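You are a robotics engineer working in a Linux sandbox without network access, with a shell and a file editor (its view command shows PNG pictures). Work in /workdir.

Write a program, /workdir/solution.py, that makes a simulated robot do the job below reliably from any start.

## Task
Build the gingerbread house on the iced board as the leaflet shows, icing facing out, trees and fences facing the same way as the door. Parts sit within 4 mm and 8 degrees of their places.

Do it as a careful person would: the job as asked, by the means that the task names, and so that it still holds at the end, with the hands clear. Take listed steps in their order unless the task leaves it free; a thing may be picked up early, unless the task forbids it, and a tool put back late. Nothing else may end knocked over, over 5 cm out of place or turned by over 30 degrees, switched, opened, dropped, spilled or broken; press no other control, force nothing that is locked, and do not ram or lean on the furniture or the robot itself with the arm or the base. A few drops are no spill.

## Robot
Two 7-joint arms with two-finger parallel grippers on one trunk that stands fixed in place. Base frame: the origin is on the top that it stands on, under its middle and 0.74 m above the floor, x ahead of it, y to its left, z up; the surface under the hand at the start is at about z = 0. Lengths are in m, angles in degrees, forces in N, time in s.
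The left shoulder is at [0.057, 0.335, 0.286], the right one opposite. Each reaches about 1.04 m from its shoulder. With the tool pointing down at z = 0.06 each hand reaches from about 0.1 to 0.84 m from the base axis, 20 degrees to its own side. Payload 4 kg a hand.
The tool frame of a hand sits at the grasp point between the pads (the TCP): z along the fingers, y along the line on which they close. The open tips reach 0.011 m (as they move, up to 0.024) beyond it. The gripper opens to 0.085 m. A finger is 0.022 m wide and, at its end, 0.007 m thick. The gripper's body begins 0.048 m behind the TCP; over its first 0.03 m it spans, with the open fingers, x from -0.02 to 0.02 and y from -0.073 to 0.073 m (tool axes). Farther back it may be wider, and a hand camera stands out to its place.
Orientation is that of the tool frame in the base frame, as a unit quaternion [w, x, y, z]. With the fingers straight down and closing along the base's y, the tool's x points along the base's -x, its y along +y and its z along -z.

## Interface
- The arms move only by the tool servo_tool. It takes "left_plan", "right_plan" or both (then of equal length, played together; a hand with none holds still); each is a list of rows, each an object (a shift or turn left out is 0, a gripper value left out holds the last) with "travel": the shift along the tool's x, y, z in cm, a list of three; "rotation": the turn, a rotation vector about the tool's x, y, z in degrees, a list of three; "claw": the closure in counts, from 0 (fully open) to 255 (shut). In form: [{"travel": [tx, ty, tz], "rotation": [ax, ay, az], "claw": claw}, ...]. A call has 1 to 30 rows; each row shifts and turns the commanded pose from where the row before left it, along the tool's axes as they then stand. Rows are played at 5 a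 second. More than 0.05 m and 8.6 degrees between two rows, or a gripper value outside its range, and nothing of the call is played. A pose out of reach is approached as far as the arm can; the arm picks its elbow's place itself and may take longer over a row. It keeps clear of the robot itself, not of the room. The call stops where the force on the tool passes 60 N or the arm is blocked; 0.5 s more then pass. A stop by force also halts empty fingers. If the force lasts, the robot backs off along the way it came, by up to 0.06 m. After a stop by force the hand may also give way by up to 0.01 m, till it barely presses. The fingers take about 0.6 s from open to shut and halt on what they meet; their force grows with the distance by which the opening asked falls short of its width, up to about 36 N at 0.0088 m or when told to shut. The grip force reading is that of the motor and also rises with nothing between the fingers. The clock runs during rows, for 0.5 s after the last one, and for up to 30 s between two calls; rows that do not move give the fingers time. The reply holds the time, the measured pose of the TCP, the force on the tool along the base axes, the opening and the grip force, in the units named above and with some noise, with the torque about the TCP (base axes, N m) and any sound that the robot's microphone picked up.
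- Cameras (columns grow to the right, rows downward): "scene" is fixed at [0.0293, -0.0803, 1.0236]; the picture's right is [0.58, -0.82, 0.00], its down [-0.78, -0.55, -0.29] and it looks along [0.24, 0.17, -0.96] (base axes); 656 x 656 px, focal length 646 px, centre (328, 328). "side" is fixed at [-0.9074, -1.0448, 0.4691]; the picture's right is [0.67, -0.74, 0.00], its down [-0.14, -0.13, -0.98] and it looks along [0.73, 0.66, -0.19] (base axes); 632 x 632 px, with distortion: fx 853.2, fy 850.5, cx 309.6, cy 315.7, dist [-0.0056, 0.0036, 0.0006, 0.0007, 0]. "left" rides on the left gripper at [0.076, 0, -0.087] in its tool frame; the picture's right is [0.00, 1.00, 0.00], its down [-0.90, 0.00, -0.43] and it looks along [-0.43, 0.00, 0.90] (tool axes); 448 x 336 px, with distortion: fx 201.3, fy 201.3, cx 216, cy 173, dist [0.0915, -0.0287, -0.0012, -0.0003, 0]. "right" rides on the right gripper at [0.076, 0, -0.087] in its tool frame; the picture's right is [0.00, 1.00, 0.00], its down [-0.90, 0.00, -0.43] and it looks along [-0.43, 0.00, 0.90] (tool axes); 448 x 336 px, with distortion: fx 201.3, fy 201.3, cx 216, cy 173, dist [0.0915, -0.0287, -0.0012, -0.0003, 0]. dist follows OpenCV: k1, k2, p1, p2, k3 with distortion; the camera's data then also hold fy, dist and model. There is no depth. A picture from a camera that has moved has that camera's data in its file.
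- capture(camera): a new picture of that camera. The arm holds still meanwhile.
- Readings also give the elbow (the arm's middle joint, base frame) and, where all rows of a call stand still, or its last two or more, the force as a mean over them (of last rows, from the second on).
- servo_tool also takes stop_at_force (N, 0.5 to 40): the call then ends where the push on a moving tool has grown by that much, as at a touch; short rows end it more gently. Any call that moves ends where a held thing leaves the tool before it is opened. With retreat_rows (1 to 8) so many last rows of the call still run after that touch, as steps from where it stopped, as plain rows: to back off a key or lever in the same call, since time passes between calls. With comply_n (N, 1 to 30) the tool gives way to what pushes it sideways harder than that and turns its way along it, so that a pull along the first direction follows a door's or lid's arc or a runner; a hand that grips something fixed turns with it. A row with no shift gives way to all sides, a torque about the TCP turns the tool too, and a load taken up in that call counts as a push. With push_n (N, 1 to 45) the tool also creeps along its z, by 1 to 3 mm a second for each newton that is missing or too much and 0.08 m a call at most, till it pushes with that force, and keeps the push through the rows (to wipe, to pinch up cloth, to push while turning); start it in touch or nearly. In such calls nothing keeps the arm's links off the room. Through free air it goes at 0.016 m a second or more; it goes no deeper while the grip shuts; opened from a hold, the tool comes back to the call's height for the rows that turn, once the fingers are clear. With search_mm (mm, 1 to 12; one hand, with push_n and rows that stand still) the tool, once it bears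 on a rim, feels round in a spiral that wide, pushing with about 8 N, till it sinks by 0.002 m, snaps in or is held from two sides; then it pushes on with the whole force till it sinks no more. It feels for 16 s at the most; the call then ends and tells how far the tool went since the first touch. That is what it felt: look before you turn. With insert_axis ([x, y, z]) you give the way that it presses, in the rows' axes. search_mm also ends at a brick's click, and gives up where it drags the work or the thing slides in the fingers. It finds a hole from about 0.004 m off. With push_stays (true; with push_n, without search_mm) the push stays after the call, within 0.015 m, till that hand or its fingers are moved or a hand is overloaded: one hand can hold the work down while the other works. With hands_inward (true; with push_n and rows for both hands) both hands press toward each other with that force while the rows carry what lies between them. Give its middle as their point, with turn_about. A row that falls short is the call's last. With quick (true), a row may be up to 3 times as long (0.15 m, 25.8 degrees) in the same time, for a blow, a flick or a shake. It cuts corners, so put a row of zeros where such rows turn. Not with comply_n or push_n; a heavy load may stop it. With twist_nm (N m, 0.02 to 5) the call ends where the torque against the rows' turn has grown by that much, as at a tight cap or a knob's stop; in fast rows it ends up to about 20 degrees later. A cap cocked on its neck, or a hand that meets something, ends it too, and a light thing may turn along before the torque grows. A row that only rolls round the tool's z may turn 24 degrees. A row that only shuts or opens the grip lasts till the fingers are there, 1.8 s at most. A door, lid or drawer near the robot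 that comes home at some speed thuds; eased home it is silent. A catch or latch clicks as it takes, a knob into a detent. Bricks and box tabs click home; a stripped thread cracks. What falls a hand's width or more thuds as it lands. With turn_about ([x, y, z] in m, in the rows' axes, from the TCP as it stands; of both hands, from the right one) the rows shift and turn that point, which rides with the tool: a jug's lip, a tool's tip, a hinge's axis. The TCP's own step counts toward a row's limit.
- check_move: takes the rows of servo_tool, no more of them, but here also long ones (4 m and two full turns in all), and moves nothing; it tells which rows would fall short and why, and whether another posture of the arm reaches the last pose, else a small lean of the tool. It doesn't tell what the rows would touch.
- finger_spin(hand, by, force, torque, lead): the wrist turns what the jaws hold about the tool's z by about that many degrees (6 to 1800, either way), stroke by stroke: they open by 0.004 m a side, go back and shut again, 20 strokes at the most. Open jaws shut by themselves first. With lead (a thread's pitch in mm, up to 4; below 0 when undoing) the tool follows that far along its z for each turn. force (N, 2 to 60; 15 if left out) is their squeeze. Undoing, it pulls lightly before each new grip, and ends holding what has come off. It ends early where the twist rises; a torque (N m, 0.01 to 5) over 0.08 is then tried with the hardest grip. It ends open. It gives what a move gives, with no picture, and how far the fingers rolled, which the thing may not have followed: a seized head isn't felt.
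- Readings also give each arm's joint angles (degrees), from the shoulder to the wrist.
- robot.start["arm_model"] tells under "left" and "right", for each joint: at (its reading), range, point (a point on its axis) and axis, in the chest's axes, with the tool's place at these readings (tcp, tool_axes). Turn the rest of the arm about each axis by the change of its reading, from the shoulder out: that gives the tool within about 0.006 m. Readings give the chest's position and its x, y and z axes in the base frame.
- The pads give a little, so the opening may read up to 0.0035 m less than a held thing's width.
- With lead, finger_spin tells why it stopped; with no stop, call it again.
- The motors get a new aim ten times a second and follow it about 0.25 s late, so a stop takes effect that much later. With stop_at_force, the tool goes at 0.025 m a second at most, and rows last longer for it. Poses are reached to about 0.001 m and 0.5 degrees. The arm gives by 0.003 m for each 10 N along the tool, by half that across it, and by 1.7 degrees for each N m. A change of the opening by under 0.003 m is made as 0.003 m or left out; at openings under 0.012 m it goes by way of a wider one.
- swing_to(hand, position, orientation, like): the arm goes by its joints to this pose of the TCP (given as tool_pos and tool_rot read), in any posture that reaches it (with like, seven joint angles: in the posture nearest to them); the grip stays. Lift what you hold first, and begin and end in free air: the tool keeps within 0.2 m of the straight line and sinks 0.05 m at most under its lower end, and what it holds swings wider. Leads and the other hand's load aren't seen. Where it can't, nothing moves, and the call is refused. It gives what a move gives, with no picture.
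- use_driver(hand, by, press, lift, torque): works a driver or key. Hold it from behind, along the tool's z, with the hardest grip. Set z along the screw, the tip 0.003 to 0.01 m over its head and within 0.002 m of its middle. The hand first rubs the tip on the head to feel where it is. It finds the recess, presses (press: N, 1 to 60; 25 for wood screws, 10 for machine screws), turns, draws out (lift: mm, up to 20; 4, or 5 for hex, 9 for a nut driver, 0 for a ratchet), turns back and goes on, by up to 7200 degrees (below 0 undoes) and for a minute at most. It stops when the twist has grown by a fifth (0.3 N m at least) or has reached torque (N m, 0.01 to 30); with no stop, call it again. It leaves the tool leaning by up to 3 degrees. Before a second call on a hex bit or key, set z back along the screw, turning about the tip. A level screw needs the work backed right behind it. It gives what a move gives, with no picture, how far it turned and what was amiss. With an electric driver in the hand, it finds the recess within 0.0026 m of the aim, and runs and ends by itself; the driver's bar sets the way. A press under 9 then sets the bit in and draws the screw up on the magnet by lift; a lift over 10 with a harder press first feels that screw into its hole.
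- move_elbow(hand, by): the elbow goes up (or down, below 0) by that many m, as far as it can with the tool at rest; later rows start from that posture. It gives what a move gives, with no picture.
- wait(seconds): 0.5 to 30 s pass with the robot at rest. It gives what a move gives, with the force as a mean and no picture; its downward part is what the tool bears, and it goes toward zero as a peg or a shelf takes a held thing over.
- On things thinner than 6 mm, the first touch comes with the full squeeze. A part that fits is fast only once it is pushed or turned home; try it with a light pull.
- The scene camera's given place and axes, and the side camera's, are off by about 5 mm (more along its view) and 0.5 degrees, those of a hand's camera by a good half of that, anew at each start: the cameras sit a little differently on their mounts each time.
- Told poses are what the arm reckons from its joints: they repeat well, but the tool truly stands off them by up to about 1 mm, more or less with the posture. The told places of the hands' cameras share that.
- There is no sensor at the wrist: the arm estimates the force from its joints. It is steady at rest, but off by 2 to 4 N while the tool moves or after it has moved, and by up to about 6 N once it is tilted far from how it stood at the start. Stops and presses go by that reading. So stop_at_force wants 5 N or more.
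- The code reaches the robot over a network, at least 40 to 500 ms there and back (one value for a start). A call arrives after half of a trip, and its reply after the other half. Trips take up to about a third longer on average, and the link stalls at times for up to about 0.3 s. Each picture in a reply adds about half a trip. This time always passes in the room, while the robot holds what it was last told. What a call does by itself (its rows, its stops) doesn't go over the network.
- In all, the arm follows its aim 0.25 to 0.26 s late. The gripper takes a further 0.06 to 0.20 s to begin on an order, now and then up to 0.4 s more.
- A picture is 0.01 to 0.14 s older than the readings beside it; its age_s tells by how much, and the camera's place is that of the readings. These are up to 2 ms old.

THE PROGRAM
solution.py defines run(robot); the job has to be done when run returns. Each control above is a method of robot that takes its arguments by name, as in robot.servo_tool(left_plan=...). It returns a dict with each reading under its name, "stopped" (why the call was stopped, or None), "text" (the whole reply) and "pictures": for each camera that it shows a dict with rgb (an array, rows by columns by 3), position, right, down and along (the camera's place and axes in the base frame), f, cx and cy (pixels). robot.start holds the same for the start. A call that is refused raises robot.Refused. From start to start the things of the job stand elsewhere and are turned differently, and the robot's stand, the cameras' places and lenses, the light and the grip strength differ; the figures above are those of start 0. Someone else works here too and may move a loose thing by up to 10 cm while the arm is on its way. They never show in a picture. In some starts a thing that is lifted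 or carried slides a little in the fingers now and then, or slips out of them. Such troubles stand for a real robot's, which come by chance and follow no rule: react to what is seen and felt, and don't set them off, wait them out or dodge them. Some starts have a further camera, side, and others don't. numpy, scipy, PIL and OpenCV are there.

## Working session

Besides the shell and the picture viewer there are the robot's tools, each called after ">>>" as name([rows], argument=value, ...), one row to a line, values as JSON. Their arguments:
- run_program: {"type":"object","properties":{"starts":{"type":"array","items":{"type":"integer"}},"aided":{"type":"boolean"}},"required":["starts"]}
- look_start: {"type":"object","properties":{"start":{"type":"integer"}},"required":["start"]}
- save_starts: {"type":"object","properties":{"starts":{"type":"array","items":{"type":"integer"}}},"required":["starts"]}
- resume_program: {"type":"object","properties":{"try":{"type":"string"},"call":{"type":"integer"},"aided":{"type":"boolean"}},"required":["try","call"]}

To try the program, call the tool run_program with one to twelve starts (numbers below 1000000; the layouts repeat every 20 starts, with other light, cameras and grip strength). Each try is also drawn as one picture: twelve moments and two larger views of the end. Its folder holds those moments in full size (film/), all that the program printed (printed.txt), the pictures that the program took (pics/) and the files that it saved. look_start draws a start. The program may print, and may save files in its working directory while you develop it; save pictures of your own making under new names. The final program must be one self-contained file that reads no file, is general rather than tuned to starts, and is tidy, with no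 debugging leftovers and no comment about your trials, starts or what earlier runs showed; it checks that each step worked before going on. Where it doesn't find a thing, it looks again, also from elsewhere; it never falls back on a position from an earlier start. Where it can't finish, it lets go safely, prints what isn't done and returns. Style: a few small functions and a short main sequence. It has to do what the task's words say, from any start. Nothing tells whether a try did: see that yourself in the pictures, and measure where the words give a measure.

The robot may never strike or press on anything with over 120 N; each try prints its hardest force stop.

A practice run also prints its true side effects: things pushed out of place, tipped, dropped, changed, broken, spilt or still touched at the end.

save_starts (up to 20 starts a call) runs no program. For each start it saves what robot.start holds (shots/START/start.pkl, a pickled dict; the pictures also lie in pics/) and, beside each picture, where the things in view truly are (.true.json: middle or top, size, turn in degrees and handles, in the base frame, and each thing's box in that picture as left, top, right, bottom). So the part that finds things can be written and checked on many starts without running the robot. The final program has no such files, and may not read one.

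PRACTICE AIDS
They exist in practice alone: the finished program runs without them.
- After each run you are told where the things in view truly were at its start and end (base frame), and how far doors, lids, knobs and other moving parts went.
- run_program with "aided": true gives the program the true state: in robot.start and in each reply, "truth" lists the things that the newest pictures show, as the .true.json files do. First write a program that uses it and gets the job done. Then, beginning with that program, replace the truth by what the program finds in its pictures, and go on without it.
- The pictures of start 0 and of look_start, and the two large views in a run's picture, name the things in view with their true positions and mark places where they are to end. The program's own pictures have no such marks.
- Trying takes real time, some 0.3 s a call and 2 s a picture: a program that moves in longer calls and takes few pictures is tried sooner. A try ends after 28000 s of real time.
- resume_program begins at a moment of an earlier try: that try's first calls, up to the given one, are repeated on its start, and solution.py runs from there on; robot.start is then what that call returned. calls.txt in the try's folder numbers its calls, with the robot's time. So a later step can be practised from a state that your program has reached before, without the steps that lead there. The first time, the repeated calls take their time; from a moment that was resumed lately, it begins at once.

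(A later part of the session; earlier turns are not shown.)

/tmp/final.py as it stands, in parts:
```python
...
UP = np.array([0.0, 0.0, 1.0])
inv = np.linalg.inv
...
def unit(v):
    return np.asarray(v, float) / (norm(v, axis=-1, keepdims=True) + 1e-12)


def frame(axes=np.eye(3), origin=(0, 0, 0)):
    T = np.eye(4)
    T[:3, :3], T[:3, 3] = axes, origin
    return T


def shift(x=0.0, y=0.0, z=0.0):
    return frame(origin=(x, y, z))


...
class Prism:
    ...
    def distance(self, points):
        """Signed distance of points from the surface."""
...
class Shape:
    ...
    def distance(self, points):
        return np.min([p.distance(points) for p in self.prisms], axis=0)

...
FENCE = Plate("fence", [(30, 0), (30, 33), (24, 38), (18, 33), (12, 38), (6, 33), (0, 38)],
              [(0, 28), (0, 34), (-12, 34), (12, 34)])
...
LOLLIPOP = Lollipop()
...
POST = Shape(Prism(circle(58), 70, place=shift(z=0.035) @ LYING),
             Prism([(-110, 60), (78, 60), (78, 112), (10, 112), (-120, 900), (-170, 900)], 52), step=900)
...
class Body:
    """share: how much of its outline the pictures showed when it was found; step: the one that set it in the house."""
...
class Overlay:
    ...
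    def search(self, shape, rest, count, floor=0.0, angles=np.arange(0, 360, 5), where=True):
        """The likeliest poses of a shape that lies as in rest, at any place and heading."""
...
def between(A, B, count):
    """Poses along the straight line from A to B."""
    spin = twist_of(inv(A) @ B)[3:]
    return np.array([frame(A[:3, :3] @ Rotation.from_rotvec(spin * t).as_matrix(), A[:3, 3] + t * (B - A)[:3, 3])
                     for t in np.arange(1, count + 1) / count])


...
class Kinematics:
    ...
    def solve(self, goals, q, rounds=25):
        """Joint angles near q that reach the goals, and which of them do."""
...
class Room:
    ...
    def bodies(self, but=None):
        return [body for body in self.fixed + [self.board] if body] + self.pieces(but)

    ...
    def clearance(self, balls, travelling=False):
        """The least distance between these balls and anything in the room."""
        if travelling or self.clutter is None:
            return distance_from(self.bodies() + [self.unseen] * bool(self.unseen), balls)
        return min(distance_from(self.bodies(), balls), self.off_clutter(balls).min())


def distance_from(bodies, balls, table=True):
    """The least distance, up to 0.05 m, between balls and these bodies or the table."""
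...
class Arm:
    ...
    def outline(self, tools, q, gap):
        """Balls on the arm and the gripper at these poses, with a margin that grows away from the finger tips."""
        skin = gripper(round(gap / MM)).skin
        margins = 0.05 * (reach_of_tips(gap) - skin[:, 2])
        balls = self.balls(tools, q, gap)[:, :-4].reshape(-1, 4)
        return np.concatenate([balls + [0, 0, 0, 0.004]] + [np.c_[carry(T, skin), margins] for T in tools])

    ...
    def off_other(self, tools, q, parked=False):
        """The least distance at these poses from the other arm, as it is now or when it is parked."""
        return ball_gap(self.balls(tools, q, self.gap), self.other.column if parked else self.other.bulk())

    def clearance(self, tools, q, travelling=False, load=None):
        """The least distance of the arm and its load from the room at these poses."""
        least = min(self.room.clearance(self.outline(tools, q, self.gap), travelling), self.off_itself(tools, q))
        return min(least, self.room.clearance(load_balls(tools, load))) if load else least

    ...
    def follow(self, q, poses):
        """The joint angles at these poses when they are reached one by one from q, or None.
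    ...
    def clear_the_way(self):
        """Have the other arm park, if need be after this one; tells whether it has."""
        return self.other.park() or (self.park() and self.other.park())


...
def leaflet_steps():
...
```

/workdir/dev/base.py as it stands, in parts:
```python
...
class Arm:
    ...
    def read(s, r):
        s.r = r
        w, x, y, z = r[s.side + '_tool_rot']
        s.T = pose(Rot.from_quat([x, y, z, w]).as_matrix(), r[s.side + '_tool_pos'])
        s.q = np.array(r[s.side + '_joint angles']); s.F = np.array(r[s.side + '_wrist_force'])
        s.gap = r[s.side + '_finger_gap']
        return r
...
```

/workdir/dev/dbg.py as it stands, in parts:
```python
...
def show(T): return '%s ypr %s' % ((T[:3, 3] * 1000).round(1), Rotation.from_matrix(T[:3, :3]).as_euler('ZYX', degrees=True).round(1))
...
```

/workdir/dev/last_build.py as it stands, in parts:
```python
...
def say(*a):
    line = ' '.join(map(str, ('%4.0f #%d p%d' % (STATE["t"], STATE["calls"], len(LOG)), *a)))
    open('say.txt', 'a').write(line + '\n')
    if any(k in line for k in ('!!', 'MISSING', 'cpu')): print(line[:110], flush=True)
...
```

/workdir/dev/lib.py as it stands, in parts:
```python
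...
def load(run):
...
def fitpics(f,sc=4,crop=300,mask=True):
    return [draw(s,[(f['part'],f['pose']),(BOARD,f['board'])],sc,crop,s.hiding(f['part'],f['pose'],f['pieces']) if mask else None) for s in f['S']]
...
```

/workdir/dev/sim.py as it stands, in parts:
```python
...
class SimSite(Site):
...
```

```bash
cd /workdir/dev; export OMP_NUM_THREADS=1 OPENBLAS_NUM_THREADS=1; cat > t82.py <<'E'
__name__='x'
exec(open('sim.py').read())
site=SimSite(8); room=site.room
room.loose=[p for p in room.loose if p.shape is FENCE]
for s in leaflet_steps()[:10]: room.built.append(Body(s.part,room.board.pose@s.seat))
for a,(q,T,g) in zip(site.arms,pickle.load(open('dead8.pkl','rb'))): a.q,a.tool,a.aim,a.gap=q,T,T,g
for a in site.arms:
    print(a.side,'other %.3f'%a.off_other([a.tool],a.q[None]))
    pose=a.tool; inward=unit([0.3 - pose[0, 3], 0.4 * a.stand[0, 1] - pose[1, 3], 0])
    for h in (0,.17,.2,.23,.27,.32):
        o='  h %.2f'%h
        for aside in (0,.04,.08):
            line=between(pose, shift(*(max(0, h - pose[2, 3]) * UP + aside * inward)) @ pose, 4); way=a.follow(a.q,line)
            o+=' | '+('unreach' if way is None else 'oth %.0f clr %.0f body %.0f'%(1e3*a.off_other(line,way),1e3*a.clearance(line[-1:],way[-1:],True),1e3*distance_from(room.bodies(),a.outline(line,way,a.gap))))
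        print(o)
t=time.time(); print([a.clear_the_way() for a in site.arms],time.time()-t)
E
python t82.py; grep -n "watch\|plan " ../runs/076_start128/say.txt ../runs/081_start188/say.txt | cut -c1-220 | sed -n '19,26p;48,52p'
```

```text
left other 0.055
  h 0.00 | oth 55 clr -86 body -13 | oth 56 clr -86 body -29 | oth 56 clr -86 body -29
  h 0.17 | oth 5 clr -4 body -12 | oth 16 clr -15 body -16 | oth 30 clr -12 body -22
  h 0.20 | oth -6 clr -1 body -11 | oth 7 clr -10 body -14 | oth 24 clr -7 body -20
  h 0.23 | oth -5 clr 2 body -10 | oth 2 clr -5 body -13 | oth 22 clr -2 body -17
  h 0.27 | oth -3 clr 8 body -9 | oth 4 clr 1 body -12 | oth 13 clr 5 body -15
  h 0.32 | oth -6 clr 15 body -8 | oth -3 clr 9 body -11 | oth 7 clr 13 body -13
right other 0.055
  h 0.00 | oth 55 clr 24 body 28 | oth 25 clr 11 body 11 | oth -7 clr 24 body 11
  h 0.17 | oth 57 clr 31 body 28 | oth 34 clr 18 body 18 | oth 0 clr 37 body 14
  h 0.20 | oth 63 clr 50 body 30 | oth 50 clr 44 body 25 | oth 16 clr 50 body 21
  h 0.23 | oth 67 clr 50 body 34 | oth 59 clr 50 body 30 | oth 33 clr 50 body 27
  h 0.27 | oth 73 clr 50 body 40 | oth 66 clr 50 body 37 | oth 55 clr 50 body 35
  h 0.32 | oth 81 clr 50 body 50 | oth 74 clr 50 body 47 | oth 65 clr 50 body 45
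[True, False] 4.373490810394287
../runs/076_start128/say.txt:353: 953 #506 p124   plan left cost 3.8 tilt 0 [17.4 -0.1 21.4] ypr [-180.  -82. -180.] [ 77.  61.   1.  51.  -1.  67. -63.] [ 74.  63.   1.  47.  -1.  71. -13.]
../runs/076_start128/say.txt:360:1040 #531 p126   plan left cost 4.8 tilt 22 [48.  -0.  44.5] ypr [180. -60. 180.] [ 81.  45.   6.  91.   6.  22. -23.] [ 97.  48.   6. 114.  88.  55.  21.]
../runs/076_start128/say.txt:366:1091 #548 p127   watch [ 0.05 -0.12  0.09] [ 26.  18.  28. 130. -57.  46. -64.]
../runs/076_start128/say.txt:381:1228 #610 p147   plan left cost 5.4 tilt 20 [ 5.7 33.4 14.7] ypr [-22.3 -68.5 110.9] [77. 52.  9. 72. 14. 62. 66.] [ 61.  60.  -8.  59. -15.  60. -88.]
../runs/076_start128/say.txt:389:1318 #636 p149   plan left cost 4.8 tilt 22 [48.  -0.  44.4] ypr [-180.  -60. -180.] [ 81.  45.   6.  91.   5.  22. -21.] [ 97.  48.   5. 114.  88.  55.  21.]
../runs/076_start128/say.txt:395:1363 #652 p150   watch [ 0.05 -0.12  0.08] [ 26.  18.  28. 130. -57.  46. -64.]
../runs/076_start128/say.txt:448:1607 #759 p192   plan right cost 9.5 tilt 0 [12.   0.  46.9] ypr [-180.    0. -180.] [-12.  22. -16. 131.  13.  28.  75.] [ 30.  23. -21. 130.  11.  25.  32.]
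../runs/076_start128/say.txt:458:1674 #781 p193   watch [0.17 0.16 0.08] [  11.   44.  -26.   91.  -18.   53. -108.]
../runs/081_start188/say.txt:366: 935 #523 p129   plan left cost 4.8 tilt 22 [47.7 -0.  45.2] ypr [-180.  -60. -180.] [ 81.  46.   6.  91.   6.  22. -23.] [ 97.  49.   6. 114.  88.  55.  21.]
../runs/081_start188/say.txt:372: 984 #540 p130   watch [ 0.04 -0.12  0.12] [  31.   14.   25.  124.  -33.   39. -122.]
../runs/081_start188/say.txt:399:1019 #568 p141   plan right cost 9.7 tilt 0 [12.   0.  46.9] ypr [180.   0. 180.] [-12.  22. -16. 131.  13.  28.  75.] [ 29.  23. -21. 130.  11.  25.  32.]
../runs/081_start188/say.txt:406:1086 #587 p142   watch [-0.23 -0.01  0.16] [ 92.  43.  -6.  77.  16.  78. 155.]
../runs/081_start188/say.txt:432:1138 #616 p153   plan right cost 11.1 tilt 8 [ 4.7 -0.  46.6] ypr [180.  -8. 180.] [-14.  22.  -8. 131.  24.  28.  74.] [ 25.  20. -18. 135.  17.  29.  34.]
```

```bash
cd /workdir/dev; export OMP_NUM_THREADS=1 OPENBLAS_NUM_THREADS=1; ls -la ../runs/081_start193/log.pkl; cat mont.py; cat > t83.py <<'E'
from lib import *
D,S=load('081_start193')
F=[f for f in D['fits'] if f['part'] is LOLLIPOP]
print([f['shots'] for f in F])
ims=[]
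for f in F[1:5]: ims+=fitpics(f,3,230,False)
cv2.imwrite('/workdir/v/a.png',np.vstack([np.hstack(ims[0::2]),np.hstack(ims[1::2])])[...,::-1])
E
python t83.py
```

```text
-rw-r--r-- 1 agent agent 46217013 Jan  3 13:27 ../runs/081_start193/log.pkl
import pickle,cv2,numpy as np,sys
def mont(ims,out,cols=3,sc=1.0):
    ims=[cv2.resize(np.ascontiguousarray(i[:,:,::-1]),None,fx=sc,fy=sc,interpolation=cv2.INTER_CUBIC) for i in ims]
    h=max(i.shape[0] for i in ims); w=max(i.shape[1] for i in ims)
    rows=(len(ims)+cols-1)//cols
    M=np.zeros((rows*h,cols*w,3),np.uint8)
    for k,i in enumerate(ims):
        M[k//cols*h:k//cols*h+i.shape[0],k%cols*w:k%cols*w+i.shape[1]]=i
    cv2.imwrite(out,M)
[[147, 148], [149, 150], [151, 152], [153, 154], [155, 156], [197, 198, 199]]
```

View /workdir/v/a.png

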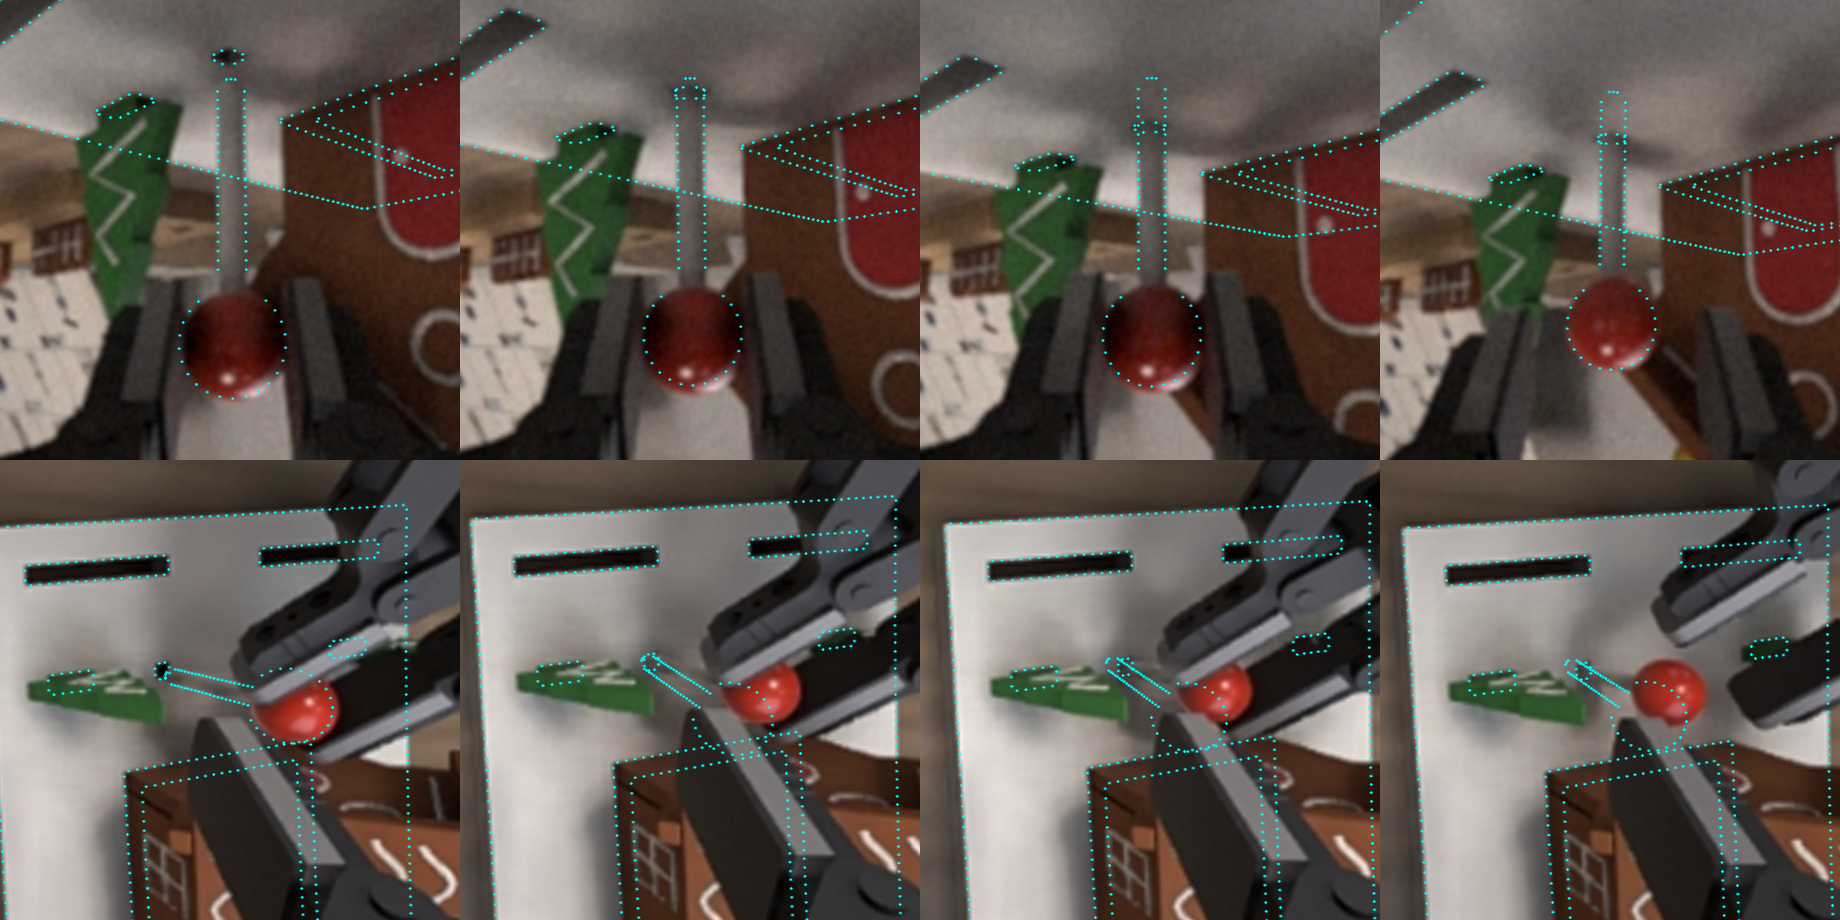

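```bash
cd /workdir; grep -A1 "slid?" runs/0[4-8]*/say.txt | grep -v "^--" | paste - - | awk '{$1=substr($1,6,14); print}' | sed 's/runs[^ ]*//' | cut -c1-200 | head -50; ls runs/*/log.pkl | wc -l
```

```text
041_start52/sa 688 #328 p92 slid? 111/182 111/182 [ 0.4 -0. -0. ] ypr [ 0. -0.1 -0.4]  688 #328 p92 regard roof slab [ 0.4 -0. -0. ] ypr [ 0. -0.1 -0.4] 111/182 err [-1.6 0.2 1.1] tilt 39
041_start52/sa 698 #338 p94 slid? 109/168 109/168 [-0.1 -0.8 -0.4] ypr [-0.6 -0.3 0.2]  698 #338 p94 regard roof slab [-0.1 -0.8 -0.4] ypr [-0.6 -0.3 0.2] 109/168 err [-0.7 0.3 0.6] tilt 40
041_start52/sa 785 #387 p98 slid? 130/222 130/222 [ 1.3 -0.5 0.4] ypr [ 0.2 -0.2 -0. ]  785 #387 p98 regard roof slab [ 1.3 -0.5 0.4] ypr [ 0.2 -0.2 -0. ] 130/222 err [-0. -0.1 0.5] tilt 40
041_start52/sa 789 #390 p100 slid? 92/157 94/156 [ 0.1 0.1 -0. ] ypr [ 0. 0.1 -0. ]  789 #390 p100 regard roof slab [-0. 0.1 -0.2] ypr [ 0. 0. -0.] 92/157 err [-0. -0.6 0.6] tilt 40
041_start52/sa 797 #398 p102 slid? 67/140 67/140 [-0.4 1.2 0.1] ypr [-0.8 0.6 -0.1]  797 #398 p102 regard roof slab [-0.4 1.2 0.1] ypr [-0.8 0.6 -0.1] 67/140 err [-0.5 -0.8 0.6] tilt 40
041_start52/sa 870 #432 p108 slid? 41/70 41/70 [-0.2 -0.4 0.1] ypr [ 0.1 -0.1 -0. ]  870 #432 p108 regard chimney [-0.2 -0.4 0.1] ypr [ 0.1 -0.1 -0. ] 41/70 err [-1.2 -0.5 0.9] tilt 0
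041_start52/sa #578 p140 slid? 55/87 67/100 [ 4.3 -0.1 1. ] ypr [-0.1 0.4 0.9]  #578 p140 regard lollipop [-1.1 -0.2 -0. ] ypr [-0. 0.8 0.8] 55/87 err [-2.9 0.3 0.1] tilt 4
041_start52/sa #581 p142 slid? 47/77 53/70 [8.3 0.4 0.3] ypr [ -0.1 -14.1 0.2]  #581 p142 regard lollipop [8.3 0.4 0.3] ypr [ -0.1 -14.1 0.2] 53/70 err [-2.9 -0.3 -0.4] tilt 5
041_start56/sa 534 #291 p73 slid? 126/190 126/189 [ 1. -0.1 -0.2] ypr [-0.1 0.2 -0. ]  534 #291 p73 regard roof slab [ 0.5 -0.1 -0.2] ypr [-0. 0.1 -0.1] 126/190 err [-0.7 0.1 1.2] tilt 40
041_start56/sa 537 #294 p75 slid? 94/150 97/149 [ 0.8 -0.2 0.4] ypr [-0.1 0. 0.1]  537 #294 p75 regard roof slab [ 0.2 -0.2 0.5] ypr [-0. -0. -0.1] 94/150 err [-1.3 0.6 0.6] tilt 40
041_start56/sa 545 #304 p77 slid? 79/134 79/134 [ 1.1 -1. -1. ] ypr [-0.2 -0.4 -0.3]  545 #304 p77 regard roof slab [ 1.1 -1. -1. ] ypr [-0.2 -0.4 -0.3] 79/134 err [-2.1 0.4 0.4] tilt 40
041_start56/sa 643 #354 p83 slid? 84/132 84/132 [ 0.1 0. -0.3] ypr [0.1 0.2 0.1]  643 #354 p83 regard roof slab [ 0.1 0. -0.3] ypr [0.1 0.2 0.1] 84/132 err [-1. -1.2 2.2] tilt 40
041_start56/sa 652 #364 p85 slid? 92/157 92/157 [ 0.3 -1.4 -0.6] ypr [-0. -0.6 -0.3]  652 #364 p85 regard roof slab [ 0.3 -1.4 -0.6] ypr [-0. -0.6 -0.3] 92/157 err [-0.7 -1.6 0.7] tilt 40
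041_start56/sa 716 #400 p89 slid? 47/77 47/77 [-0. -0.3 -0.9] ypr [ 0.1 -0.2 1.5]  716 #400 p89 regard chimney [-0. -0.3 -0.9] ypr [ 0.1 -0.2 1.5] 47/77 err [-1.4 0.1 -0.5] tilt 0
041_start56/sa 720 #403 p91 slid? 40/75 40/75 [-0.1 0.3 0.2] ypr [ 0. -0.2 0.2]  720 #403 p91 regard chimney [-0.1 0.3 0.2] ypr [ 0. -0.2 0.2] 40/75 err [-1.2 0.2 -0.9] tilt 1
041_start56/sa 728 #413 p93 slid? 74/116 76/117 [ 4.1 0.7 -2.1] ypr [ 1.2 -6.7 2. ]  728 #413 p93 regard chimney [ 1.2 0.6 -1. ] ypr [ 0. -1. 1.7] 74/116 err [-0.5 0.7 0.3] tilt 0
041_start57/sa 690 #357 p85 slid? 76/118 80/122 [ 0. -0.7 0.2] ypr [-0.1 0.1 0.2]  690 #357 p85 regard roof slab [ 0.1 -0.8 -0.5] ypr [-0.1 -0.3 -0.1] 76/118 err [0.8 1.7 1.9] tilt 40
041_start57/sa 752 #386 p91 slid? 29/48 29/48 [0.1 0.3 0.1] ypr [0.1 0.1 1.4]  752 #386 p91 regard chimney [0.1 0.3 0.1] ypr [0.1 0.1 1.4] 29/48 err [1.3 0.3 1.7] tilt 2
041_start57/sa 861 #431 p97 slid? 53/95 60/100 [ 4.5 -0.3 -0.1] ypr [-0. -5. 0.]  861 #431 p97 regard tree [ 0.4 -0.7 1.6] ypr [-0. -0.7 -0. ] 53/95 err [ 0.4 -0.4 1.9] tilt 13
041_start58/sa 533 #269 p73 slid? 161/237 165/238 [ 0.7 -0.1 1. ] ypr [-0.1 0.1 0.1]  533 #269 p73 regard roof slab [ 0.7 -0.1 0.8] ypr [-0.1 0.1 0. ] 161/237 err [0.9 1.2 1.5] tilt 40
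041_start58/sa 537 #272 p75 slid? 121/180 121/180 [ 0.2 -0.1 -0.1] ypr [ 0.1 0.2 -0.1]  537 #272 p75 regard roof slab [ 0.2 -0.1 -0.1] ypr [ 0.1 0.2 -0.1] 121/180 err [0.7 0.7 1.9] tilt 40
041_start58/sa 547 #282 p77 slid? 120/187 120/187 [-0. 1. -0.8] ypr [-0.4 -0.1 0.4]  547 #282 p77 regard roof slab [-0. 1. -0.8] ypr [-0.4 -0.1 0.4] 120/187 err [0.9 0.5 1.1] tilt 40
041_start58/sa 650 #343 p85 slid? 94/164 94/164 [ 0.4 -1.8 0.3] ypr [-0.3 0.3 0.3]  650 #343 p85 regard roof slab [ 0.4 -1.8 0.3] ypr [-0.3 0.3 0.3] 94/164 err [-0.4 -0.8 1.3] tilt 40
041_start59/sa 557 #296 p77 slid? 124/186 130/187 [ 0.3 -0.5 -0.6] ypr [-0. -0.1 0.1]  557 #296 p77 regard roof slab [ 0.1 -0.5 -0.6] ypr [ 0. -0.2 0.1] 124/186 err [-0.8 0.1 0.2] tilt 40
041_start59/sa 567 #308 p81 slid? 85/139 87/140 [-0.3 0.7 0.3] ypr [-0.3 0.7 0.2]  567 #308 p81 regard roof slab [-0.3 0.8 -0.3] ypr [-0.3 0.3 -0.1] 85/139 err [-0.2 -0.3 -0.1] tilt 40
041_start59/sa 640 #338 p85 slid? 130/196 131/196 [-1.3 0.6 1.5] ypr [0.4 0.2 0.3]  640 #338 p85 regard roof slab [-1.3 0.6 1.4] ypr [0.4 0.1 0.2] 130/196 err [-0.5 -1.2 1. ] tilt 40
041_start59/sa 643 #341 p87 slid? 102/160 102/160 [0. 0.3 0.3] ypr [ 0. -0.1 -0. ]  643 #341 p87 regard roof slab [0. 0.3 0.3] ypr [ 0. -0.1 -0. ] 102/160 err [-0.3 -1.3 0.2] tilt 40
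041_start59/sa 650 #349 p89 slid? 98/150 98/150 [-0.2 1.1 -0.3] ypr [-0.7 0.7 0.2]  650 #349 p89 regard roof slab [-0.2 1.1 -0.3] ypr [-0.7 0.7 0.2] 98/150 err [-0.4 -1.3 0.2] tilt 40
041_start60/sa 684 #348 p83 slid? 101/150 101/150 [-0.5 0.2 0.3] ypr [ 0.2 0. -0. ]  684 #348 p83 regard roof slab [-0.5 0.2 0.3] ypr [ 0.2 0. -0. ] 101/150 err [-0.6 -3. 2.8] tilt 40
041_start60/sa 694 #358 p85 slid? 97/154 99/154 [ 0.7 1.1 -0.4] ypr [-0.2 -0.1 -0. ]  694 #358 p85 regard roof slab [ 0.3 1.2 -0.4] ypr [-0.1 -0.2 0.2] 97/154 err [-0.6 -2.2 2.3] tilt 40
041_start60/sa 754 #385 p89 slid? 46/84 50/84 [-0.7 -1.3 1.6] ypr [-0.1 0.1 -0.1]  754 #385 p89 regard chimney [-0.7 -1.3 1.5] ypr [-0.1 0.2 -0.2] 46/84 err [-0.2 0. 1.7] tilt 0
041_start60/sa 758 #388 p91 slid? 46/74 46/74 [ 0.2 0.7 -0.7] ypr [-0.2 -0.3 -0.1]  758 #388 p91 regard chimney [ 0.2 0.7 -0.7] ypr [-0.2 -0.3 -0.1] 46/74 err [-0.2 -1.1 0.9] tilt 0
041_start60/sa 766 #396 p93 slid? 94/142 94/142 [-0.4 -0.7 -0.4] ypr [-0.2 0.1 -2.1]  766 #396 p93 regard chimney [-0.4 -0.7 -0.4] ypr [-0.2 0.1 -2.1] 94/142 err [-1. -0.3 2.3] tilt 0
041_start62/sa 708 #339 p81 slid? 103/164 103/164 [ 0.1 0.9 -0.5] ypr [-0.1 0.1 0.2]  708 #339 p81 regard roof slab [ 0.1 0.9 -0.5] ypr [-0.1 0.1 0.2] 103/164 err [1.1 0.5 0.2] tilt 40
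041_start62/sa 712 #342 p83 slid? 84/134 89/136 [-0. -0. -0.5] ypr [ 0. -0.1 -0. ]  712 #342 p83 regard roof slab [ 0.3 -0.1 -0.5] ypr [-0. 0.1 0.1] 84/134 err [1.7 0.6 0.2] tilt 40
041_start62/sa 723 #352 p85 slid? 75/139 75/139 [ 0.3 -0.7 -1.2] ypr [-0.4 -0.3 -0.2]  723 #352 p85 regard roof slab [ 0.3 -0.7 -1.2] ypr [-0.4 -0.3 -0.2] 75/139 err [1. 1. 0.4] tilt 40
041_start62/sa 801 #391 p91 slid? 27/43 30/45 [ 0. 0.8 -2.7] ypr [-0. -0. -1.4]  801 #391 p91 regard chimney [0. 0.6 0.1] ypr [ 0. -0.1 -0.3] 27/43 err [ 1. -0.2 0.1] tilt 2
041_start66/sa 705 #355 p81 slid? 110/162 111/161 [-0. 0.8 1.6] ypr [-0. -0.2 -0.2]  705 #355 p81 regard roof slab [-0.3 0.7 1.3] ypr [-0.1 -0.2 -0.1] 110/162 err [-0.7 -1.1 1.7] tilt 40
041_start66/sa 708 #358 p83 slid? 113/166 113/166 [-0.4 0.1 -0.5] ypr [ 0.1 -0.1 -0.1]  708 #358 p83 regard roof slab [-0.4 0.1 -0.5] ypr [ 0.1 -0.1 -0.1] 113/166 err [-1.3 -0.5 1.8] tilt 40
041_start66/sa 793 #409 p89 slid? 42/75 45/75 [ 0.3 -0.9 0.3] ypr [ 0.1 -0.1 -3.3]  793 #409 p89 regard chimney [ 0.3 -0.9 0. ] ypr [ 0. -0.1 -3. ] 42/75 err [0.4 0.8 0.2] tilt 0
041_start66/sa 804 #422 p93 slid? 73/115 75/112 [ 0.4 -0.6 -3.5] ypr [-0.8 -0.9 -0.9]  804 #422 p93 regard chimney [ 0.4 -0.3 -2.4] ypr [-0.9 -0.8 0.4] 73/115 err [0.4 0.6 0.6] tilt 0
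050_start56/sa #593 p21 slid? 25/55 34/64 [8.4 0.8 0.8] ypr [ -0.1 -14.2 1.8]  #593 p21 regard lollipop [-0.1 0.6 0.1] ypr [-0.1 0.3 1.4] 25/55 err [-11.2 -5.8 -41.6] tilt 148
050_start56/sa #596 p23 slid? 28/69 32/65 [15.7 0.1 1.4] ypr [ -0.1 -14.3 0.5]  #596 p23 regard lollipop [ 0.4 -0.4 0.1] ypr [-0. 0.3 -0.3] 28/69 err [-10.8 -6.8 -42. ] tilt 147
050_start56/sa #603 p25 slid? 23/50 27/57 [-8.7 0.3 1.6] ypr [-0. 14.2 0.6]  #603 p25 regard lollipop [ 0.4 0.2 -0.8] ypr [-0. -0. 0.4] 23/50 err [-11. -6.9 -41.9] tilt 148
050_start56/sa #606 p27 slid? 21/42 21/42 [ 0.1 -0. 0.2] ypr [-0.1 0.1 0.1]  #606 p27 regard lollipop [ 0.1 -0. 0.2] ypr [-0.1 0.1 0.1] 21/42 err [-10. -7. -41.8] tilt 148
050_start56/sa #610 p29 slid? 14/67 33/94 [-1.1 0.9 7. ] ypr [ 0. 13.7 -2.5]  #610 p29 regard lollipop [ 0.6 -0.8 0. ] ypr [ 0. -0.3 -1.7] 14/67 err [-16.5 5. -4.8] tilt 142
061_start121/s 854 #435 p31 slid? 105/184 133/184 [-1.1 0. -0.8] ypr [-0.2 0.2 -0.9]  854 #435 p31 regard roof slab [-1.1 0. -0.8] ypr [-0.2 0.2 -0.9] 133/184
061_start121/s 860 #443 p33 slid? 60/111 60/111 [0.5 0.1 0.1] ypr [ 0.1 -0.1 0.3]  860 #443 p33 regard roof slab [0.5 0.1 0.1] ypr [ 0.1 -0.1 0.3] 60/111
061_start121/s 864 #447 p35 slid? 73/141 73/141 [-0.7 1.5 -0.2] ypr [-0.2 0.5 0.4]  864 #447 p35 regard roof slab [-0.7 1.5 -0.2] ypr [-0.2 0.5 0.4] 73/141
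070_start121/s 651 #363 p85 slid? 128/191 138/193 [-1.2 0. -0.5] ypr [-0.1 0.1 0.8]  651 #363 p85 regard roof slab [-1.2 0. -0.5] ypr [-0.1 0.1 0.8] 138/193
80
```

```bash
cd /workdir; python - <<'E'
import glob,re
for f in sorted(glob.glob('runs/0[4-8]*/say.txt')):
    L=open(f).read().splitlines()
    for a,b in zip(L,L[1:]):
        m=re.search(r'slid\? (\d+)/(\d+) (\d+)/(\d+)(.*)',a)
        if m:
            m1,d1,m2,d2=map(int,m.groups()[:4])
            if m2/max(d2,12)>.65 and 1.5*m2-.5*d2>1.5*m1-.5*d1+11: print(f[5:18],b.split('regard')[1].split('[')[0],m[0][:70])
E
```

```text
041_start52/s  lollipop  slid? 55/87 67/100 [ 4.3 -0.1  1. ] ypr [-0.1  0.4  0.9]
041_start52/s  lollipop  slid? 47/77 53/70 [8.3 0.4 0.3] ypr [ -0.1 -14.1   0.2]
061_start121/  roof slab  slid? 105/184 133/184 [-1.1  0.  -0.8] ypr [-0.2  0.2 -0.9]
070_start121/  roof slab  slid? 128/191 138/193 [-1.2  0.  -0.5] ypr [-0.1  0.1  0.8]
075_start161/  lollipop  slid? 53/92 63/90 [7.1 0.2 1.7] ypr [ -0.  -12.5   0.5]
076_start132/  lollipop  slid? 42/66 61/72 [-5.3 -0.4  0.3] ypr [-0.   0.1 -0.4]
081_start188/  roof slab  slid? 137/207 152/207 [-0.1  0.2 -1.3] ypr [-0.2 -0.3  0.5]
081_start192/  roof slab  slid? 133/213 158/220 [ 0.8  0.4 -1.8] ypr [-0.2  0.4  0.7]
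081_start193/  lollipop  slid? 39/69 50/66 [ 0.1 -0.2  0.8] ypr [-0.1 12.3 -0.2]
```

```bash
cd /workdir/dev; export OMP_NUM_THREADS=1 OPENBLAS_NUM_THREADS=1; cat > t84.py <<'E'
exec(open('t82.py').read().split('for a in site.arms:\n')[0])
a=site.arms[0]
for d in np.arange(0,0.04,0.005):
    T=a.tool@shift(z=d); q=a.kin.solve(T[None],[a.q])[0]; B=a.outline([T],q,a.gap)
    D=POST.distance(B[:,:3])-B[:,3]
    print('%.3f'%d,'%.1f'%(1e3*distance_from(room.fixed,B,False)),D.argmin(),B[D.argmin()]*1000, q.round())
print(show(room.board.pose@leaflet_steps()[9].seat@inv(frame(Rotation.from_euler('ZYX',[-180,-60,-180],degrees=True).as_matrix(),[.04775,0,.04513]))))
E
python t84.py; sed -n '/STEP lollipop/,/STEP right fence/p' ../runs/081_start188/say.txt | grep -v "board \[" | cut -c1-170 | sed -n 10,50p
```

```text
0.000 -13.0 14 [  9.79 -51.07 326.42  56.  ] [[100.  52.   5. 115.  88.  55.  16.]]
0.005 -9.6 14 [ 13.41 -52.44 323.98  56.  ] [[100.  52.   5. 114.  88.  55.  16.]]
0.010 -6.2 14 [ 17.04 -53.79 321.54  56.  ] [[100.  53.   6. 114.  89.  55.  15.]]
0.015 -2.8 14 [ 20.67 -55.14 319.09  56.  ] [[ 99.  53.   6. 114.  90.  54.  15.]]
0.020 0.5 13 [ 22.3  -46.35 360.34  56.  ] [[ 99.  54.   6. 114.  90.  54.  15.]]
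0.025 3.8 13 [ 25.66 -47.83 357.9   56.  ] [[ 98.  54.   6. 114.  91.  54.  14.]]
0.030 7.1 13 [ 29.03 -49.29 355.45  56.  ] [[ 98.  54.   7. 113.  92.  53.  14.]]
0.035 10.3 13 [ 32.41 -50.74 352.99  56.  ] [[ 97.  55.   7. 113.  92.  53.  14.]]
[ 310.2  -131.7    69.92] ypr [  91.   60. -180.]
 935 #523 p129   refit lollipop [-0.1 -0.4 -0.9] ypr [0. 0. 0.] 66/66 
 935 #523 p129   plan left cost 4.8 tilt 22 [47.7 -0.  45.2] ypr [-180.  -60. -180.] [ 81.  46.   6.  91.   6.  22. -23.] [ 97.  49.   6. 114.  88.  55.  21.]
 951 #531 p130   refit lollipop [ 0.5  1.1 -0.1] ypr [-0.  -0.  -0.3] 66/66 
 954 #532 p130     [around] [-0.1  0.4  0.4] ypr [-0.   0.1  0.1] F=[-0.2, 3.1, 0.9] gap=38.1 grip=0.1
 956 #533 p130     [shut] [-0.   0.4  0.4] ypr [-0.   0.1  0.1] F=[0.2, 3.1, 1.6] gap=21.8 grip=33.3
 957 #534 p130     [lifted] [ 0.  -0.2  0.4] ypr [-0.   0.1 -0. ] F=[0.8, 1.4, 3.6] gap=21.8 grip=33.1
 968 #537 p130     [entry] [ 0.3 -0.3  0.3] ypr [0.2 0.  0.1] F=[-0.9, 2.6, -0.8] gap=21.8 grip=32.2
 984 #540 p130   watch [ 0.04 -0.12  0.12] [  31.   14.   25.  124.  -33.   39. -122.]
 984 #542 p132   regard lollipop [ 1.9 -0.3  0.1] ypr [-0.  -1.3 -0.9] 76/85 
 984 #542 p132     at [ 0.9 -0.9 39.6] ypr [-0.1 -1.3 -0.8] F [-0.9, 2.6, -0.8] grip 32.2
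 986 #545 p134   regard lollipop [ 0.2  0.2 -0.3] ypr [-0.1  0.2  0. ] 71/79 
 986 #545 p134     at [-0.2 -0.1 17.8] ypr [-0.2  0.2  0. ] F [-3.4, 3.7, -1.3] grip 33.0
 990 #549 p134     [poised] [-0.6  0.1  0. ] ypr [ 0.   0.2 -0. ] F=[-2.5, 2.8, -1.9] gap=21.8 grip=32.9
 991 #550 p134     [in] [0.5 0.2 0.5] ypr [0.1 0.2 0.1] F=[-2.8, 2.3, 0.7] gap=21.8 grip=32.5
 991 #552 p136   regard lollipop [-0.2 -0.1  0. ] ypr [-0.  -0.1 -0. ] 50/56 
 991 #552 p136     at [0.6 0.3 7.1] ypr [-0.2  0.2 -0. ] F [-2.8, 2.3, 0.7] grip 32.5
 992 #553 p136     [seated] [ 0.2 -0.2  0.5] ypr [ 0.   0.2 -0. ] F=[-0.9, 2.0, 0.3] gap=21.8 grip=32.6
 992 #555 p138   regard lollipop [0.1 0.1 0.1] ypr [-0.  -0.3 -0.1] 38/45 
 992 #555 p138     at [0.8 0.1 0.5] ypr [ 0.  -0.1 -0. ] F [-0.9, 2.0, 0.3] grip 32.6
 994 #556 p138     [open] [ 0.3 -0.1  0.4] ypr [ 0.1 -0.   0.2] F=[-1.0, 2.2, 1.1] gap=33.7 grip=0.0
 997 #559 p140   regard lollipop [-0.5 -0.1 -0.7] ypr [-0.1 -0.4 -0.1] 81/92 
 997 #559 p140   LEAN [ 0.05 -0.05 56.82]
 997 #559 p140   PLACED lollipop [ 0.03 -0.06 -0.18]
 997 #559 p140   PLACED lollipop [ 0.03 -0.06 -0.18]
 997 #559 p140   TRUE 
 997 #559 p140 STEP left fence
1019 #568 p141   refit fence [ 0.1  0.2 -0.1] ypr [0.2 0.  0. ] 50/54 
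1019 #568 p141   face False icing 0.65 red 0.00
1019 #568 p141   PLACED left fence 256.9 mm 1.4 deg [243.4  82.1  -0. ] ypr [-1.4  0.   0.1]
1019 #568 p141   plan right cost 9.7 tilt 0 [12.   0.  46.9] ypr [180.   0. 180.] [-12.  22. -16. 131.  13.  28.  75.] [ 29.  23. -21. 130.  11.  25.  32.]
1051 #573 p142   refit fence [-0.  -0.4 -0. ] ypr [ 0.5 -0.  -0. ] 64/68 
1054 #574 p142     [around] [0.2 0.1 0.4] ypr [-0.3  0.2  0. ] F=[-0.8, 0.0, 1.5] gap=23.1 grip=0.1
1057 #577 p142     pinch 0.0006666666666666666 0.0068 2.8
1057 #577 p142     [shut] [0.3 0.  0.5] ypr [-0.3  0.2  0. ] F=[-0.7, 0.1, 1.7] gap=6.8 grip=2.8
1058 #578 p142     [lifted] [ 0.  -0.1  0.2] ypr [-0.3  0.1 -0.1] F=[-0.5, -0.1, 0.5] gap=6.8 grip=2.5
1064 #581 p142     [entry] [-0.  -0.2  0.3] ypr [0.  0.  0.2] F=[-0.2, 0.6, 2.4] gap=6.8 grip=2.9
1086 #587 p142   watch [-0.23 -0.01  0.16] [ 92.  43.  -6.  77.  16.  78. 155.]
1086 #589 p144   regard fence [-0.6 -0.   1. ] ypr [ 0. -0. -0.] 96/102 
1086 #589 p144     at [-2.6  1.3 41.3] ypr [-0.1  5.  -0.2] F [-0.2, 0.6, 2.4] grip 2.9
1089 #592 p146   regard fence [-0.2 -0.2  0.1] ypr [ 0. -0.  0.] 94/103 
1089 #592 p146     at [-2.1 -0.8 19.5] ypr [-0.2  4.9 -0.1] F [-1.3, -0.2, 1.4] grip 3.1
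```

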